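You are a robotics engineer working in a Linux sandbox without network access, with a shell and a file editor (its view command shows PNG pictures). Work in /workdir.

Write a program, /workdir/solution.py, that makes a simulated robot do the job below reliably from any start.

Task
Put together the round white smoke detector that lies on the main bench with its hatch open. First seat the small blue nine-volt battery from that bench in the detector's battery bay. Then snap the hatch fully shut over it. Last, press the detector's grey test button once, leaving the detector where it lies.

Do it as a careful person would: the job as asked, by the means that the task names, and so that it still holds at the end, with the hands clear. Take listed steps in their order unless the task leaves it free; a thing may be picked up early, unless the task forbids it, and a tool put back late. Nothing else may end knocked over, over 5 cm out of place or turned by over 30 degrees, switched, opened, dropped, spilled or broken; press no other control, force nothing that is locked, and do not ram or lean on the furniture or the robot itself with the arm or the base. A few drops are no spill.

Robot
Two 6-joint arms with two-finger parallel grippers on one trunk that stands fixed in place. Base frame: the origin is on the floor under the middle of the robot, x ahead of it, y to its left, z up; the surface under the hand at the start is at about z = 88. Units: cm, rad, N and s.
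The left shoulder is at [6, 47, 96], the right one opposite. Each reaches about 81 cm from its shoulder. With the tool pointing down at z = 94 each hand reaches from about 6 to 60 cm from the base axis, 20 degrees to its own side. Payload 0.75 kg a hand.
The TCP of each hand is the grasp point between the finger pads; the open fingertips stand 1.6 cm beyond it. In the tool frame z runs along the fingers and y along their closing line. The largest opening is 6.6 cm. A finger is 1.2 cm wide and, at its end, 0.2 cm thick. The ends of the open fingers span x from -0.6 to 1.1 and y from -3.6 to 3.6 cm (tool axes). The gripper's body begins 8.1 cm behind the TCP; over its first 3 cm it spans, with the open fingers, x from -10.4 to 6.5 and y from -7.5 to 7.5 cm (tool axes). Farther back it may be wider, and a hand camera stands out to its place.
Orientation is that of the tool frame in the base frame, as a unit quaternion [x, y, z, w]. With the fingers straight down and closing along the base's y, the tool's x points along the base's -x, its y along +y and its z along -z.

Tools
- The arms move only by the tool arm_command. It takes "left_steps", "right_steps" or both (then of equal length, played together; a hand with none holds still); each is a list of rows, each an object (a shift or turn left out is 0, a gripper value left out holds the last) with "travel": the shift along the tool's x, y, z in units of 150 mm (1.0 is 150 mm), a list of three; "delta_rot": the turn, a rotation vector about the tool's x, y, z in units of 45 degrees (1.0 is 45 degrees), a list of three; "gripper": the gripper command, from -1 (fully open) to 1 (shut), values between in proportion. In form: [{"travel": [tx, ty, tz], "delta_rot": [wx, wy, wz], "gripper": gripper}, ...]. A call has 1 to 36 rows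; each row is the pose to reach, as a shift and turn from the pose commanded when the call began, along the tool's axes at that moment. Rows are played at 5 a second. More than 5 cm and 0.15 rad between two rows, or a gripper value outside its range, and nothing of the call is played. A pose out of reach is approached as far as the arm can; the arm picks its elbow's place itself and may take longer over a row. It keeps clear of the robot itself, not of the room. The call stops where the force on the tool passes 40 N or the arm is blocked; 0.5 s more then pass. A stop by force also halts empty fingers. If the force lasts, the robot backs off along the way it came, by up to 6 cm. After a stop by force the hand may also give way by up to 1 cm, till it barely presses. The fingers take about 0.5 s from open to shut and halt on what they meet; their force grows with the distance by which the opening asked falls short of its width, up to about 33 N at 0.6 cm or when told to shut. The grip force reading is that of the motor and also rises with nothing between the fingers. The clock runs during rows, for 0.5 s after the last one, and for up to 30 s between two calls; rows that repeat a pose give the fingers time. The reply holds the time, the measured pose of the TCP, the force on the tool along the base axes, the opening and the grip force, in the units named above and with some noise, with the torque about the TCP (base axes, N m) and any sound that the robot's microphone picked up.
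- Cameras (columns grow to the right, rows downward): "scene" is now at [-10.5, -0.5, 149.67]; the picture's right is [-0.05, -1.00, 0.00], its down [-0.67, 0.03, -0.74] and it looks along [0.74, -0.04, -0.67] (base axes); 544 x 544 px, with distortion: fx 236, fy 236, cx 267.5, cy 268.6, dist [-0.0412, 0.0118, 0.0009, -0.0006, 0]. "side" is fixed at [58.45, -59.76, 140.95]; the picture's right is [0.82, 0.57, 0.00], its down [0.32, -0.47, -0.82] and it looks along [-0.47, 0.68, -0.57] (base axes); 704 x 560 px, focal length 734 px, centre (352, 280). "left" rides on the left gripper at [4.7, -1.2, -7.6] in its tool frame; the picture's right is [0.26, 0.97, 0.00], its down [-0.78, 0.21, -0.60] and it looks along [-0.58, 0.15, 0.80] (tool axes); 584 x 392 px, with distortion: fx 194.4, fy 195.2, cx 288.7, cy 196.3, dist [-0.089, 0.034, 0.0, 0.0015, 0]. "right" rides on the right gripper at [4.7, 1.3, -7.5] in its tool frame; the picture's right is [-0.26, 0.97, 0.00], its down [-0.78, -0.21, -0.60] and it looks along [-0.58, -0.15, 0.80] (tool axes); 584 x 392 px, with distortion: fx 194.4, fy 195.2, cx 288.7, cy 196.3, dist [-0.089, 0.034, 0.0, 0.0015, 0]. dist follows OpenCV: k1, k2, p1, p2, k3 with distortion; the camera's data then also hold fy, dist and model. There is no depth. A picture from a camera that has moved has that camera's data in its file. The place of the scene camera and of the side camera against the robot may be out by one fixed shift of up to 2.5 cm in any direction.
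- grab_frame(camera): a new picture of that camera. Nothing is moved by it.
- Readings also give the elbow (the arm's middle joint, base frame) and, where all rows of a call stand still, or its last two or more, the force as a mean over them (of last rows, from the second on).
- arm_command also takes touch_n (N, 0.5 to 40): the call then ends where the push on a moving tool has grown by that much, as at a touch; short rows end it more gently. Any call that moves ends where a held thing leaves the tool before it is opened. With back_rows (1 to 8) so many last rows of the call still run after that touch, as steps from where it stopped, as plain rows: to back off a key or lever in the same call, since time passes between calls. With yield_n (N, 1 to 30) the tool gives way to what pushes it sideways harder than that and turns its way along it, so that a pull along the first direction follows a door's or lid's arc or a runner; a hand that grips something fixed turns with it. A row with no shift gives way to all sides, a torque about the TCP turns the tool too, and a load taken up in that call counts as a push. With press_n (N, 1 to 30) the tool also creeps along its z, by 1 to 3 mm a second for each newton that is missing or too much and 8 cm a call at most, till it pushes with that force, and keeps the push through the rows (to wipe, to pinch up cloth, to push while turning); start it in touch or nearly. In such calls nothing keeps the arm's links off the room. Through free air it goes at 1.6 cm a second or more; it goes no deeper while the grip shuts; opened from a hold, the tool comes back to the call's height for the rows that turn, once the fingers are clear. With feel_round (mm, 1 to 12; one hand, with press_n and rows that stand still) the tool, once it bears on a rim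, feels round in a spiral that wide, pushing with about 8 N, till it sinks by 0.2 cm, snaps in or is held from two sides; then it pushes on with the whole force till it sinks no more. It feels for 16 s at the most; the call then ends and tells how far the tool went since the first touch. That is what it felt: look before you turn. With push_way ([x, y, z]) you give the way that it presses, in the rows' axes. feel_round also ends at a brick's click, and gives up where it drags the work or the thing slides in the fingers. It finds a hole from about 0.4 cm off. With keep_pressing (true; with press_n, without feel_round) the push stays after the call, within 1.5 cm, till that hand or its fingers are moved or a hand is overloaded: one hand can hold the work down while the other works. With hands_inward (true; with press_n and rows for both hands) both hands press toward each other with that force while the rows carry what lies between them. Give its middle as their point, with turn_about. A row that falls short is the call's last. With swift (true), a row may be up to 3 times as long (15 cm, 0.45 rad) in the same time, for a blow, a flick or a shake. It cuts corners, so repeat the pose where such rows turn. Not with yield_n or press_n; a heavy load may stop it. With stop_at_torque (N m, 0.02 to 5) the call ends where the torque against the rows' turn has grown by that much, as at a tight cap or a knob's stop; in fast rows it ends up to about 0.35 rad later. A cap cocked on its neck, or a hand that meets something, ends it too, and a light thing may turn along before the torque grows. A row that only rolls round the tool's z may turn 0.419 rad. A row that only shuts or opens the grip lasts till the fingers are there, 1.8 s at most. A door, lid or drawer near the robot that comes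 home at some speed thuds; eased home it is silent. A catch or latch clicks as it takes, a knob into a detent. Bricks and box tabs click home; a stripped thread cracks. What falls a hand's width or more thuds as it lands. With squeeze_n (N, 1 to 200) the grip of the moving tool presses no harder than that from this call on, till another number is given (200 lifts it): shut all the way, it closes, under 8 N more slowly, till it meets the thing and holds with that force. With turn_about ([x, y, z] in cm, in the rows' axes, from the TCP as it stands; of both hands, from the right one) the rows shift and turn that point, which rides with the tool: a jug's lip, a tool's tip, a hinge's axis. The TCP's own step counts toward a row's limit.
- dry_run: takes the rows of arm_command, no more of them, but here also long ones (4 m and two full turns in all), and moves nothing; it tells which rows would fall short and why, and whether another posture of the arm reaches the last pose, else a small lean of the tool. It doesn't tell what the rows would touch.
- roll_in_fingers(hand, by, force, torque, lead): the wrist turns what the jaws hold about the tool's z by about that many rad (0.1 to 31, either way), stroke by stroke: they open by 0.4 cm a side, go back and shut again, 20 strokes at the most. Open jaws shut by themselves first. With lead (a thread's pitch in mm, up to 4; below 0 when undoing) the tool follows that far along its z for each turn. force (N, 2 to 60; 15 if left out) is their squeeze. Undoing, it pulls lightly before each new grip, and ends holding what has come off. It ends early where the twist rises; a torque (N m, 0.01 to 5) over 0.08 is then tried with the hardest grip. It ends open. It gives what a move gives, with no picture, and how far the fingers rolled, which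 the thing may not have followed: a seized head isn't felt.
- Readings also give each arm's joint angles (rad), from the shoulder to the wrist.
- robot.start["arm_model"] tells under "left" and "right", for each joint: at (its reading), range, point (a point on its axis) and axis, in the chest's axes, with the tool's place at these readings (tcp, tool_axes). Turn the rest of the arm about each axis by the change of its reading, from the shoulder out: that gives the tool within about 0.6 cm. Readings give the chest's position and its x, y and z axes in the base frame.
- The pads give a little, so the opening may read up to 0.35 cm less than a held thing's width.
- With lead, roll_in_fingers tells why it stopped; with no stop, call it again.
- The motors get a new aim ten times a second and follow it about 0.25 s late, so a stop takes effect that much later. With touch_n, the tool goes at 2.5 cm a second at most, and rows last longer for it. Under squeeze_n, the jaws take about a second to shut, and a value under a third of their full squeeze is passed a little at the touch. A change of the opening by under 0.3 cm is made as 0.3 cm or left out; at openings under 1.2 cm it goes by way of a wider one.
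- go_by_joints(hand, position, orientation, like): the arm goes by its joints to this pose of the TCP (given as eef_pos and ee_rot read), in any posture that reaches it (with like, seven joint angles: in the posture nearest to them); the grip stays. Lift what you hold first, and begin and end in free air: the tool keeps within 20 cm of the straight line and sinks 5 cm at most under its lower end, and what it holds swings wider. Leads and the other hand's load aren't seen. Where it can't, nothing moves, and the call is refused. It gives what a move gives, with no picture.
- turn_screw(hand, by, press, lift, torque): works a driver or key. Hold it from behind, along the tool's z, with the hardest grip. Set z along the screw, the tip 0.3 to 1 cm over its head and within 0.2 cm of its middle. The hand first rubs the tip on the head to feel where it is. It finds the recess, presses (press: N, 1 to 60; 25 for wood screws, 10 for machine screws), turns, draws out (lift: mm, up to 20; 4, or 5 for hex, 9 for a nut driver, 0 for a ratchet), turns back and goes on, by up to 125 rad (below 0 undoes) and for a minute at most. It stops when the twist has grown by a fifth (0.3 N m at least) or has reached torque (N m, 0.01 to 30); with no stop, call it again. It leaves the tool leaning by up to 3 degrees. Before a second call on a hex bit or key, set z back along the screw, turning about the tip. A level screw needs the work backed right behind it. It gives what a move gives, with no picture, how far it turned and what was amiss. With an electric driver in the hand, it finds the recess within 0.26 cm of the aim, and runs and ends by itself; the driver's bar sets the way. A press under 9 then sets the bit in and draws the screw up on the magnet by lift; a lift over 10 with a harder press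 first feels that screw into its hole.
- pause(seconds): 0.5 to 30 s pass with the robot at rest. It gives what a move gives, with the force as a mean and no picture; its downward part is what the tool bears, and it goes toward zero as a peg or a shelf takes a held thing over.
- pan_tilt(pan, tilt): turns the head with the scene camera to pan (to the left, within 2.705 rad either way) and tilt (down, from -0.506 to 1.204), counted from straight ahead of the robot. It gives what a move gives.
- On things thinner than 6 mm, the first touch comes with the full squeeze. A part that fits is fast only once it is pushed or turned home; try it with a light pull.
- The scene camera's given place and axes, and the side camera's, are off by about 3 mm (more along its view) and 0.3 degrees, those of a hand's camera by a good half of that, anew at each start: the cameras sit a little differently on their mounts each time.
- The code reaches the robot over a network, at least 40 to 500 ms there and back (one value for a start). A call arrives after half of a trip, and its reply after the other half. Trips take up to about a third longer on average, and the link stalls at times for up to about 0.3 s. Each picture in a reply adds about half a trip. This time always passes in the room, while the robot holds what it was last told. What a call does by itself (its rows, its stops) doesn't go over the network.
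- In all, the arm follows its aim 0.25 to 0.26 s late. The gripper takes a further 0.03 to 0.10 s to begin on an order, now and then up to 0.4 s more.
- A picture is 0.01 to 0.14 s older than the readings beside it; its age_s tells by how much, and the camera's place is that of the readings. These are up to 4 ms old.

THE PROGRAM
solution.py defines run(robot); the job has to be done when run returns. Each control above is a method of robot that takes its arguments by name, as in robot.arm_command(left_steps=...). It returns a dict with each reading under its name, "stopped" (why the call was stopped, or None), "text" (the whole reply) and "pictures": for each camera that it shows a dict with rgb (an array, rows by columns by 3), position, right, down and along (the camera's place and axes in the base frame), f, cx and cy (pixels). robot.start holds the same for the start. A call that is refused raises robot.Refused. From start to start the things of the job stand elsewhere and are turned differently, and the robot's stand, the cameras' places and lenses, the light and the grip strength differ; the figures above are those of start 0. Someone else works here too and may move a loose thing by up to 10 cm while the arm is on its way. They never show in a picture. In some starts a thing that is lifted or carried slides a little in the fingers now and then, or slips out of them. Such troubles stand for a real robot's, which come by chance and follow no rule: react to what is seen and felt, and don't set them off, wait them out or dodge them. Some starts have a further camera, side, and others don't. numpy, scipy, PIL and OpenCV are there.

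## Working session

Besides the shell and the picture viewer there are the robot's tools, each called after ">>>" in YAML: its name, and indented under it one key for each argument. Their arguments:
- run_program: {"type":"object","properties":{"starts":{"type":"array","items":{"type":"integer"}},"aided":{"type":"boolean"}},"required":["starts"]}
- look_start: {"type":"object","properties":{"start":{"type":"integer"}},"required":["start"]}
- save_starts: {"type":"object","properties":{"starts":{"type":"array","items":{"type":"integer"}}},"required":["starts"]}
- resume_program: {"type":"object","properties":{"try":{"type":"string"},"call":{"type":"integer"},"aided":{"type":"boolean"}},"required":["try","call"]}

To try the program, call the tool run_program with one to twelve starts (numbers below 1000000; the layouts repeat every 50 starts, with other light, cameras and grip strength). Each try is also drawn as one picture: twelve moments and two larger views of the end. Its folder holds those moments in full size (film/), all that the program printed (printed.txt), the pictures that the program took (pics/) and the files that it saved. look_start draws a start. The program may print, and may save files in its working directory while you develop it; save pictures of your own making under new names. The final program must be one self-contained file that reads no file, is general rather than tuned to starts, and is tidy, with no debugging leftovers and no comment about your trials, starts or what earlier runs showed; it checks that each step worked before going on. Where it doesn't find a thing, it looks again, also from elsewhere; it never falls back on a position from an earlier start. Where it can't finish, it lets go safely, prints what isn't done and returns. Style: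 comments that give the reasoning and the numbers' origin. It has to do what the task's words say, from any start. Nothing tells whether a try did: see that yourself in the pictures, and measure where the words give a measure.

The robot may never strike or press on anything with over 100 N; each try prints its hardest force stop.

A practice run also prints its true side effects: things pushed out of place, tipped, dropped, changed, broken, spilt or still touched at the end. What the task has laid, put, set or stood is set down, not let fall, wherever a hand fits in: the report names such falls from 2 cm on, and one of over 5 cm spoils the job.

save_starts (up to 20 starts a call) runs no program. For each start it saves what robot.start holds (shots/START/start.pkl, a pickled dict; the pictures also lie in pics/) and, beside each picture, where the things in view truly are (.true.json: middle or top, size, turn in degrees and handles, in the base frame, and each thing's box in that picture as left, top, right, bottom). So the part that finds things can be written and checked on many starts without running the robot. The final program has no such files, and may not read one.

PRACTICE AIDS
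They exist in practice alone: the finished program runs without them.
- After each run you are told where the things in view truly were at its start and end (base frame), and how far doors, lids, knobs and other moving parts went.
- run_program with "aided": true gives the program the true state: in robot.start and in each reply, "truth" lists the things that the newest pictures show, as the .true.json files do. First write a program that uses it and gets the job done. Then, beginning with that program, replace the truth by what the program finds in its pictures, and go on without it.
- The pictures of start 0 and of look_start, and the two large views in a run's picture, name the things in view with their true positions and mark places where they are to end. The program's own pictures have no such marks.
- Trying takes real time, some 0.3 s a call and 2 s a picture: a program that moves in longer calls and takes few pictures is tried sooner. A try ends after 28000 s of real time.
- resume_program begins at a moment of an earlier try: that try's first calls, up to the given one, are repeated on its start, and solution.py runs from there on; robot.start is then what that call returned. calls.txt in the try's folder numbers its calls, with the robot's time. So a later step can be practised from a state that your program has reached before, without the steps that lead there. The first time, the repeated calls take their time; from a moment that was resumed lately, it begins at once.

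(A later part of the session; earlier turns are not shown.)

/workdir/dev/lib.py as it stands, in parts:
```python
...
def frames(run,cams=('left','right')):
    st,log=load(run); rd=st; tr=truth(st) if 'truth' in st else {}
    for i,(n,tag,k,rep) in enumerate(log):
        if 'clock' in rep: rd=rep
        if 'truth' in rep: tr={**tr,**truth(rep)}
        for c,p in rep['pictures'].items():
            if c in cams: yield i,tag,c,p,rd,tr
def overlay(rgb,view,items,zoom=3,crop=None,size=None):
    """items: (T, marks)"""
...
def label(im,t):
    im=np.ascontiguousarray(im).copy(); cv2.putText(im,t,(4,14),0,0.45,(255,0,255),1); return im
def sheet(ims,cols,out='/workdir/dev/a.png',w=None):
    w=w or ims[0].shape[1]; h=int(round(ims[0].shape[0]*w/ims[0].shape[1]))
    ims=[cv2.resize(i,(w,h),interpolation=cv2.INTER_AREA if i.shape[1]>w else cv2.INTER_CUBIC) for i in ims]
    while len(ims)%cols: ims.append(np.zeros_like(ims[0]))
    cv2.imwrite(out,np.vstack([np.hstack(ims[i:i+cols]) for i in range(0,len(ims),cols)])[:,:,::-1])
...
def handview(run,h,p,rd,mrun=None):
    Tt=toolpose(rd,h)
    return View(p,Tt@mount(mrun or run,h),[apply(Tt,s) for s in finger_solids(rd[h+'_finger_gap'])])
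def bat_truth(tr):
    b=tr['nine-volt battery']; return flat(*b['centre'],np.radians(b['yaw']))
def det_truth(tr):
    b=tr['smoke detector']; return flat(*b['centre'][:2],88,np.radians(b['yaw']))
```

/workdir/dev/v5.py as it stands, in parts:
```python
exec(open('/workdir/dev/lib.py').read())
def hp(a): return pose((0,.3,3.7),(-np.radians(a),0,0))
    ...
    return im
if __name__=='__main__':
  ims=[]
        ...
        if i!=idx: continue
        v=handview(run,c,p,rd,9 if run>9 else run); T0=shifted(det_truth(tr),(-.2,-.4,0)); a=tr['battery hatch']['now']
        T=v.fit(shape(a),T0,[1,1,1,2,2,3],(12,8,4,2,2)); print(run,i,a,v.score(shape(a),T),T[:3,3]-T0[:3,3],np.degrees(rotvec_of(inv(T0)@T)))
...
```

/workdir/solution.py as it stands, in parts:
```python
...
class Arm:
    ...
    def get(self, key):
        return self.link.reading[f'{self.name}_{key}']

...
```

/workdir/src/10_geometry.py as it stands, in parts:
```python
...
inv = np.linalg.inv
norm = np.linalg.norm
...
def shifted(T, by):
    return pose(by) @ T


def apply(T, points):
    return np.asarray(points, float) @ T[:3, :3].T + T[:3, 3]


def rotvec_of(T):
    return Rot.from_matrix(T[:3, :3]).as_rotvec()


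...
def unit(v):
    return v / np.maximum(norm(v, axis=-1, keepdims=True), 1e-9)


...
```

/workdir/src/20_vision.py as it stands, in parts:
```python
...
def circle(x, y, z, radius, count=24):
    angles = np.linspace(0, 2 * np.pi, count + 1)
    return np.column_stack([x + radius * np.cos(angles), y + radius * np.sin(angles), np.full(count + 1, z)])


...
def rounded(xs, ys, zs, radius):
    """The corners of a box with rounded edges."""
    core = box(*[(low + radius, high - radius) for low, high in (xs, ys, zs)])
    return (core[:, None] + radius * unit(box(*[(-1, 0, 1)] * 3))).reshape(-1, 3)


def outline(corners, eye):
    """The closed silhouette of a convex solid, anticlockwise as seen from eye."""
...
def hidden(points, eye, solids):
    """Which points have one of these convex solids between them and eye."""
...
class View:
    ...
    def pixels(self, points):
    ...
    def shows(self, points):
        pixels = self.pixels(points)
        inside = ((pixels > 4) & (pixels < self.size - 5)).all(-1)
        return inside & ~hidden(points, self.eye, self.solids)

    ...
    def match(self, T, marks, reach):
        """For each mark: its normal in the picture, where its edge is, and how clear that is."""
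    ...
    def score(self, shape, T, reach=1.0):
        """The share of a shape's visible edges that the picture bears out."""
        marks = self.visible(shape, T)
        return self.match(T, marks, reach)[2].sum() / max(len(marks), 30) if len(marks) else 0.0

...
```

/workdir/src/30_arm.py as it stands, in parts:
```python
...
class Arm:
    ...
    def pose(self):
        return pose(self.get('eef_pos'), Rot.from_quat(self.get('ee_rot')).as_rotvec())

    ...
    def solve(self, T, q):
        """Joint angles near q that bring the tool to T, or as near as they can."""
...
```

View /workdir/dev/a.png

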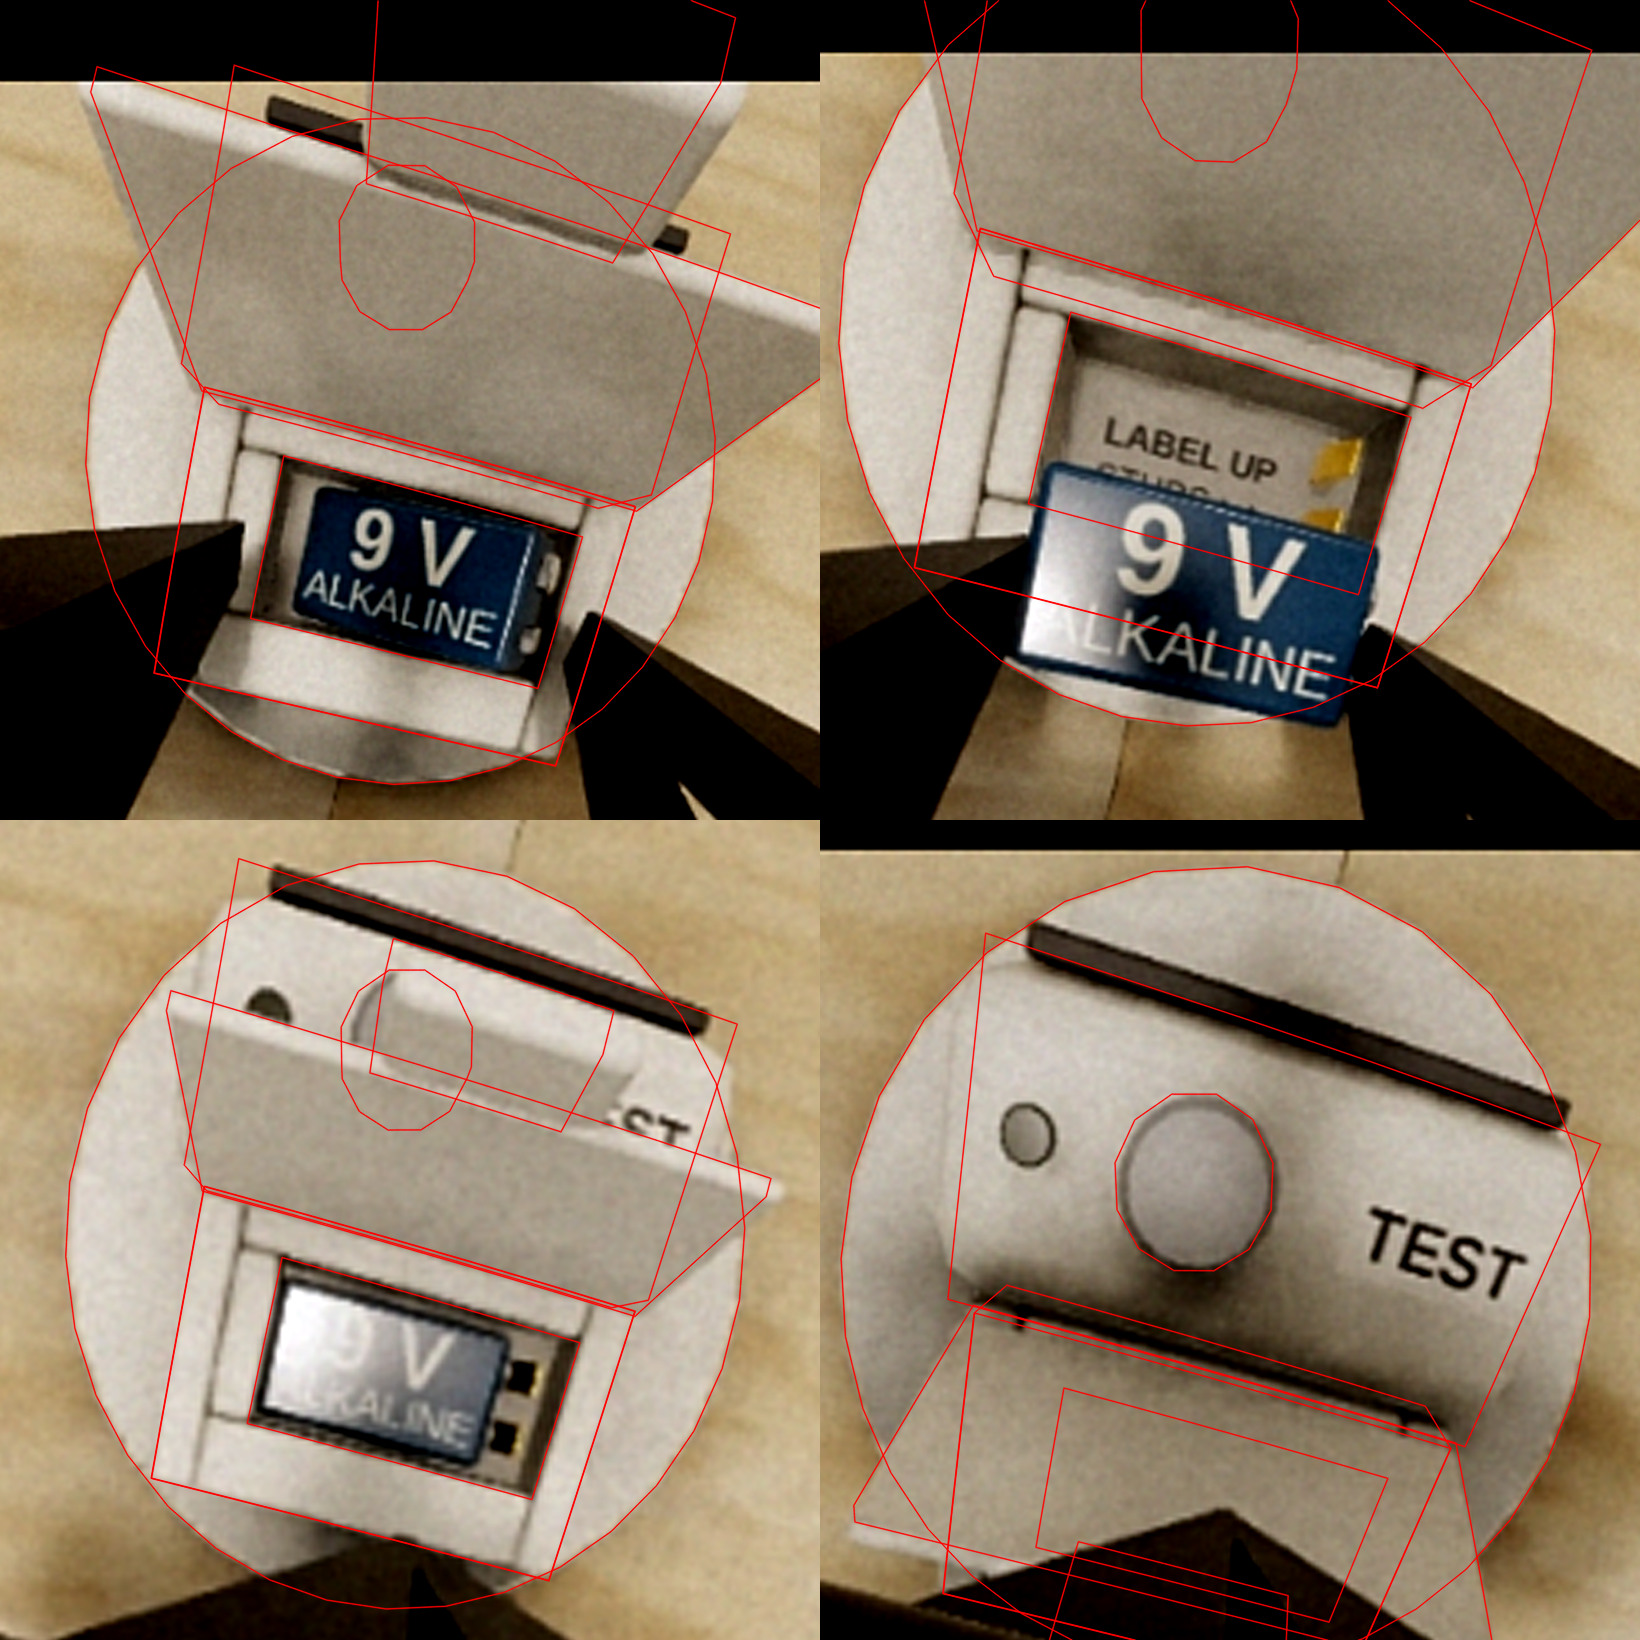

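```bash
cd /workdir && cat > dev/v6.py <<'EOF'
exec(open('/workdir/dev/lib.py').read())
from scipy.optimize import least_squares
def hp(a): return pose((0,.3,3.7),(-np.radians(a),0,0))
def ring(xs,ys,z): return np.array([(xs[0],ys[0],z),(xs[1],ys[0],z),(xs[1],ys[1],z),(xs[0],ys[1],z),(xs[0],ys[0],z)])
P0=dict(R=7,dz=1.2,dz0=0.,bx0=-2.35,bx1=3.39,by0=-3.5,by1=-.5,s0=-3.13,s1=3.4,sy0=-3.5,sy1=-.5,fx0=-3.96,fx1=4.22,fy0=-4.95,fz=3.6,
 px0=-4.05,px1=4.3,pl=5.25,pl0=0.,pn0=-.1,pn1=.15,tx0=-1.4,tx1=1.5,tl=6.9,tn0=-.05,tn1=.35,vy=5.0,vz=3.7,btr=1.1,btz=4.6,lx=-3.3,ly=3.3,lr=.38,lz=4.2)
K=list(P0); x0=np.array(list(P0.values()),float)
def groups(x,a):
    p=type('P',(),dict(zip(K,x))); z=p.fz
    G=dict(disc=(np.vstack([circle(0,0,h,p.R,32)[1:] for h in (p.dz0,p.dz)]),1,WHITE_INSIDE,0,.5),
      plate=(apply(hp(a),box((p.px0,p.px1),(-p.pl,-p.pl0),(p.pn0,p.pn1))),1,ANY_EDGE,0,.4),
      tab=(apply(hp(a),box((p.tx0,p.tx1),(-p.tl,-5.2),(p.tn0,p.tn1))),1,ANY_EDGE,0,.4),
      vent=(np.array([(-3.7,p.vy,p.vz),(3.7,p.vy,p.vz)]),0,DARK_LINE,.3,.3),
      button=(circle(-1,3,p.btz,p.btr,16),0,DARK_INSIDE,0,.4),
      led=(circle(p.lx,p.ly,p.lz,p.lr,8),0,DARK_INSIDE,0,.3))
    if a>60: G.update(bay=(ring((p.bx0,p.bx1),(p.by0,p.by1),z),0,DARK_INSIDE,0,.2),
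      s0=(np.array([(p.s0,-4.8,z),(p.s0,.1,z)]),0,DARK_LINE,.08,.2),s1a=(np.array([(p.s1,-4.8,z),(p.s1,-3.6,z)]),0,DARK_LINE,.08,.2),s1b=(np.array([(p.s1,-.4,z),(p.s1,.1,z)]),0,DARK_LINE,.08,.2),
      sy0=(np.array([(-3.05,p.sy0,z),(-2.45,p.sy0,z)]),0,DARK_LINE,.08,.2),sy1=(np.array([(-3.05,p.sy1,z),(-2.45,p.sy1,z)]),0,DARK_LINE,.08,.2),
      frame=(np.array([(p.fx0,.1,z),(p.fx0,p.fy0,z),(p.fx1,p.fy0,z),(p.fx1,.1,z)]),0,(12,0,0,0),0,.4))
    return G
def solids(x,a):
    G=groups(x,a)
    return [G['plate'][0],G['tab'][0],box((-3.96,4.22),(-4.95,.3),(1.2,3.6)),rounded((-4.4,4.4),(.5,4.8),(0,4.0),.6)]
def index(x,a,eye):
    out=[];k=0
    for name,(V,sil,kind,w,step) in groups(x,a).items():
        if sil: o=outline(V,eye); idx=[np.argmin(norm(V-q,axis=1)) for q in o]
        else: idx=range(len(V))
        for i,j in zip(idx,idx[1:]):
            n=round(norm(V[i]-V[j])/step); out+=[(name,k+i,k+j,(u+.5)/n,kind,w) for u in range(n)]
        k+=len(V)
    return np.array([o[0] for o in out]),np.array([o[1:4]+tuple(o[4])+(o[5],) for o in out],float)
def marks(x,a,I):
    V=np.vstack([g[0] for g in groups(x,a).values()]); A,B=V[I[:,0].astype(int)],V[I[:,1].astype(int)]
    return np.c_[A+(B-A)*I[:,2:3],unit(B-A),I[:,3:]]
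def getF():
  F=[]
  for run,idxs in ((9,(28,30,32,37,43,48,50,52)),(7,(35,37,39,44,55,80)),(11,(2,4,7,10,16,22,28,44)),(12,(2,4,6,16)),(3,(5,8,11,15,18,21,25,29,32,35,38,42,45,49))):
    for i,tag,c,p,rd,tr in frames(run):
        if i in idxs and c=='left':
            v=handview(run,c,p,rd,9 if run in(3,11,12) else run)
            if run in(7,9):
                Tb=bat_truth(tr)
                if Tb[2,3]>92:
                    Tb=v.fit(battery_outline,Tb,[1,1,1,2,2,5],(16,12,8,4,2)); v.solids.append(apply(Tb,box((-2.55,2.5),(-1.4,1.4),(-.9,.9))))
            F.append((run,i,v,shifted(det_truth(tr),(-.1,-.4,0)),p,tr['battery hatch']['now']))
  return F
if __name__=='__main__':
  F=getF(); x=x0.copy(); TS={}
  for it in range(5):
    D=[];stat={}
    for run,i,v,T0,p,a in F:
        def sh(eye):
            m=marks(x,a,index(x,a,eye)[1]); return m[~hidden(m[:,:3],eye,solids(x,a))]
        T=TS[run,i]=v.fit(sh,TS.get((run,i),T0),[1,1,1,3,3,3],(12,8,4,2,2) if it==0 else (2,2),T0)
        eye=apply(inv(T),v.eye); nm,I=index(x,a,eye); m=marks(x,a,I); ok=~hidden(m[:,:3],eye,solids(x,a))&v.shows(apply(T,m[:,:3]))
        sc=v.score(sh,T)
        if it==4: print(run,i,a,'%.2f'%sc,ok.sum(),T[:3,3]-T0[:3,3],np.degrees(rotvec_of(inv(T0)@T)))
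        if ok.sum()<20 or sc<.45: continue
        n,f,c=v.match(T,m[ok],3 if it<2 else 2); D.append((v,T,n,f,c,a,I[ok],p,m[ok],(run,i)))
        e=((v.pixels(apply(T,m[ok][:,:3]))-f)*n).sum(1)
        for k_,e_,c_ in zip(nm[ok],e,c): stat.setdefault(str(k_),[]).append((abs(e_),c_))
    # joint step: eliminate the poses by Schur complement
    H=np.diag(np.full(len(x),1/.15**2)); g=(x-x0)/.15**2
    for k_ in ('R','fz','dz'): H[K.index(k_),K.index(k_)]=1e6; g[K.index(k_)]=0
    for v,T,n,f,c,a,I,*_ in D:
        r=lambda x,T: ((v.pixels(apply(T,marks(x,a,I)[:,:3]))-f)*n).sum(1); e=r(x,T)
        Jx=np.column_stack([(r(x+d,T)-e)/1e-4 for d in 1e-4*np.eye(len(x))]); Jp=np.column_stack([(r(x,T@pose(d[:3],d[3:]))-e)/1e-4 for d in 1e-4*np.eye(6)])
        w=c**2/(1+(e/(1.2 if it<2 else .7))**2)**2; A=inv(Jp.T*w@Jp+np.diag([1,1,1,400,400,400])); B=Jx.T*w@Jp
        H+=Jx.T*w@Jx-B@A@B.T; g+=Jx.T*w@e-B@A@(Jp.T*w@e)
    x=x-np.linalg.solve(H,g)*1.3
  print({k:round(float(u),2) for k,u in zip(K,x)})
  print({k:np.round([np.median(np.array(s)[:,0]),np.mean(np.array(s)[:,1]),len(s)],2).tolist() for k,s in stat.items()})
  sheet([label(overlay(d[7]['rgb'],d[0],[(d[1],d[8])],size=540),str(d[9])) for d in D[::4]],3)
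EOF
time python3 dev/v6.py
```

```text
9 28 105.0 0.84 182 [-0.01 -0.06  0.11] [ 1.04 -0.8   0.12]
9 30 105.0 0.83 177 [-0.02 -0.03  0.14] [ 0.83 -0.73  0.08]
9 32 105.0 0.85 158 [-0.   -0.03  0.1 ] [ 0.88 -0.66  0.2 ]
9 37 105.0 0.88 149 [-0.01 -0.02  0.1 ] [ 0.81 -0.7   0.16]
9 43 105.0 0.91 174 [ 0.01 -0.07  0.11] [ 0.91 -0.72  0.24]
9 48 105.0 0.92 219 [-0.03 -0.05  0.1 ] [ 0.76 -0.75  0.07]
9 50 105.0 0.91 269 [ 0.04 -0.02  0.08] [ 0.91 -0.63  0.25]
9 52 105.0 0.83 205 [ 0.04 -0.02  0.11] [ 0.99 -0.53  0.28]
7 35 105.0 0.79 127 [0.08 0.21 0.12] [ 1.02 -0.01  0.58]
7 37 105.0 0.82 148 [0.1  0.22 0.08] [ 0.92 -0.02  0.56]
7 39 105.0 0.69 158 [0.12 0.23 0.09] [ 1.03 -0.09  0.36]
7 44 105.0 0.68 155 [0.09 0.24 0.09] [ 0.99 -0.18  0.67]
7 55 105.0 0.77 187 [0.09 0.23 0.07] [0.95 0.08 0.44]
7 80 105.0 0.82 186 [0.11 0.19 0.09] [0.95 0.01 0.71]
11 2 105.0 0.84 364 [0.21 0.08 0.14] [ 0.96 -0.63 -0.07]
11 4 105.0 0.80 134 [ 0.19  0.16 -0.1 ] [-1.34  1.27  0.77]
11 7 105.0 0.90 100 [ 0.16  0.13 -0.04] [-1.68 -0.26  0.52]
11 10 102.7 0.88 121 [ 0.18  0.15 -0.06] [-0.63  0.78  1.05]
11 16 76.2 0.85 155 [ 0.17  0.16 -0.01] [ 1.34 -0.26  0.02]
11 22 50.5 0.72 106 [0.15 0.17 0.01] [ 0.69 -0.29  0.03]
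11 28 22.9 0.68 87 [0.26 0.15 0.02] [-0.93  0.08  0.03]
11 44 -0.0 0.78 137 [0.18 0.2  0.08] [-1.69 -0.    0.24]
12 2 -0.0 0.84 211 [0.08 0.03 0.08] [ 1.1  -0.49  0.37]
12 4 -0.0 0.92 89 [ 0.08  0.15 -0.02] [ 0.64 -0.31  0.35]
12 6 -0.0 0.93 84 [0.09 0.11 0.02] [ 0.73 -0.56  0.34]
12 16 -0.0 0.92 89 [ 0.11  0.05 -0.01] [ 0.54 -0.39  0.48]
3 5 105.0 0.83 340 [0.11 0.14 0.01] [ 0.87 -0.26  0.64]
3 8 105.0 0.81 318 [ 0.18  0.08 -0.02] [ 1.83 -0.31  0.68]
3 11 105.0 0.85 292 [ 0.1   0.13 -0.02] [ 1.92 -0.33  0.33]
3 15 105.0 0.87 306 [ 0.12  0.15 -0.01] [ 1.49 -0.51  0.38]
3 18 105.0 0.80 353 [0.03 0.2  0.02] [ 0.97 -0.39  0.31]
3 21 105.0 0.86 288 [0.11 0.12 0.  ] [ 1.44 -0.6   0.3 ]
3 25 105.0 0.82 242 [-0.    0.15 -0.08] [ 0.91 -1.11  0.3 ]
3 29 105.0 0.88 332 [ 0.11  0.24 -0.07] [ 0.81 -0.2   0.26]
3 32 105.0 0.80 327 [ 0.23  0.1  -0.02] [ 1.98 -0.35  0.34]
3 35 105.0 0.83 305 [0.15 0.12 0.16] [ 1.07 -0.42  0.63]
3 38 105.0 0.79 225 [0.08 0.1  0.02] [ 0.78 -0.37  0.49]
3 42 105.0 0.89 289 [0.07 0.23 0.01] [ 0.79 -0.18  0.32]
3 45 105.0 0.82 260 [0.07 0.21 0.07] [ 0.72 -0.36  0.36]
3 49 105.0 0.84 309 [ 0.21  0.24 -0.12] [0.88 0.22 0.55]
{'R': 7.0, 'dz': 1.2, 'dz0': 0.31, 'bx0': -2.46, 'bx1': 3.29, 'by0': -3.49, 'by1': -0.48, 's0': -3.28, 's1': 3.27, 'sy0': -3.45, 'sy1': -0.5, 'fx0': -4.12, 'fx1': 4.11, 'fy0': -4.92, 'fz': 3.6, 'px0': -4.15, 'px1': 4.18, 'pl': 5.35, 'pl0': 0.08, 'pn0': -0.19, 'pn1': 0.03, 'tx0': -1.51, 'tx1': 1.43, 'tl': 6.98, 'tn0': -0.01, 'tn1': 0.27, 'vy': 5.03, 'vz': 3.58, 'btr': 1.13, 'btz': 4.57, 'lx': -3.42, 'ly': 3.08, 'lr': 0.39, 'lz': 4.23}
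{'disc': [0.16, 0.97, 1987.0], 'plate': [0.29, 0.82, 1765.0], 'bay': [0.28, 0.96, 1764.0], 's0': [0.1, 0.97, 542.0], 's1b': [0.11, 0.97, 54.0], 'sy0': [0.17, 0.98, 58.0], 'sy1': [0.14, 0.92, 69.0], 'frame': [0.57, 0.67, 1064.0], 'tab': [0.79, 0.77, 397.0], 'vent': [0.2, 0.92, 335.0], 's1a': [0.11, 0.95, 127.0], 'button': [0.34, 0.82, 120.0], 'led': [1.13, 0.88, 75.0]}
real	0m7.631s
user	0m7.659s
sys	0m0.169s
```

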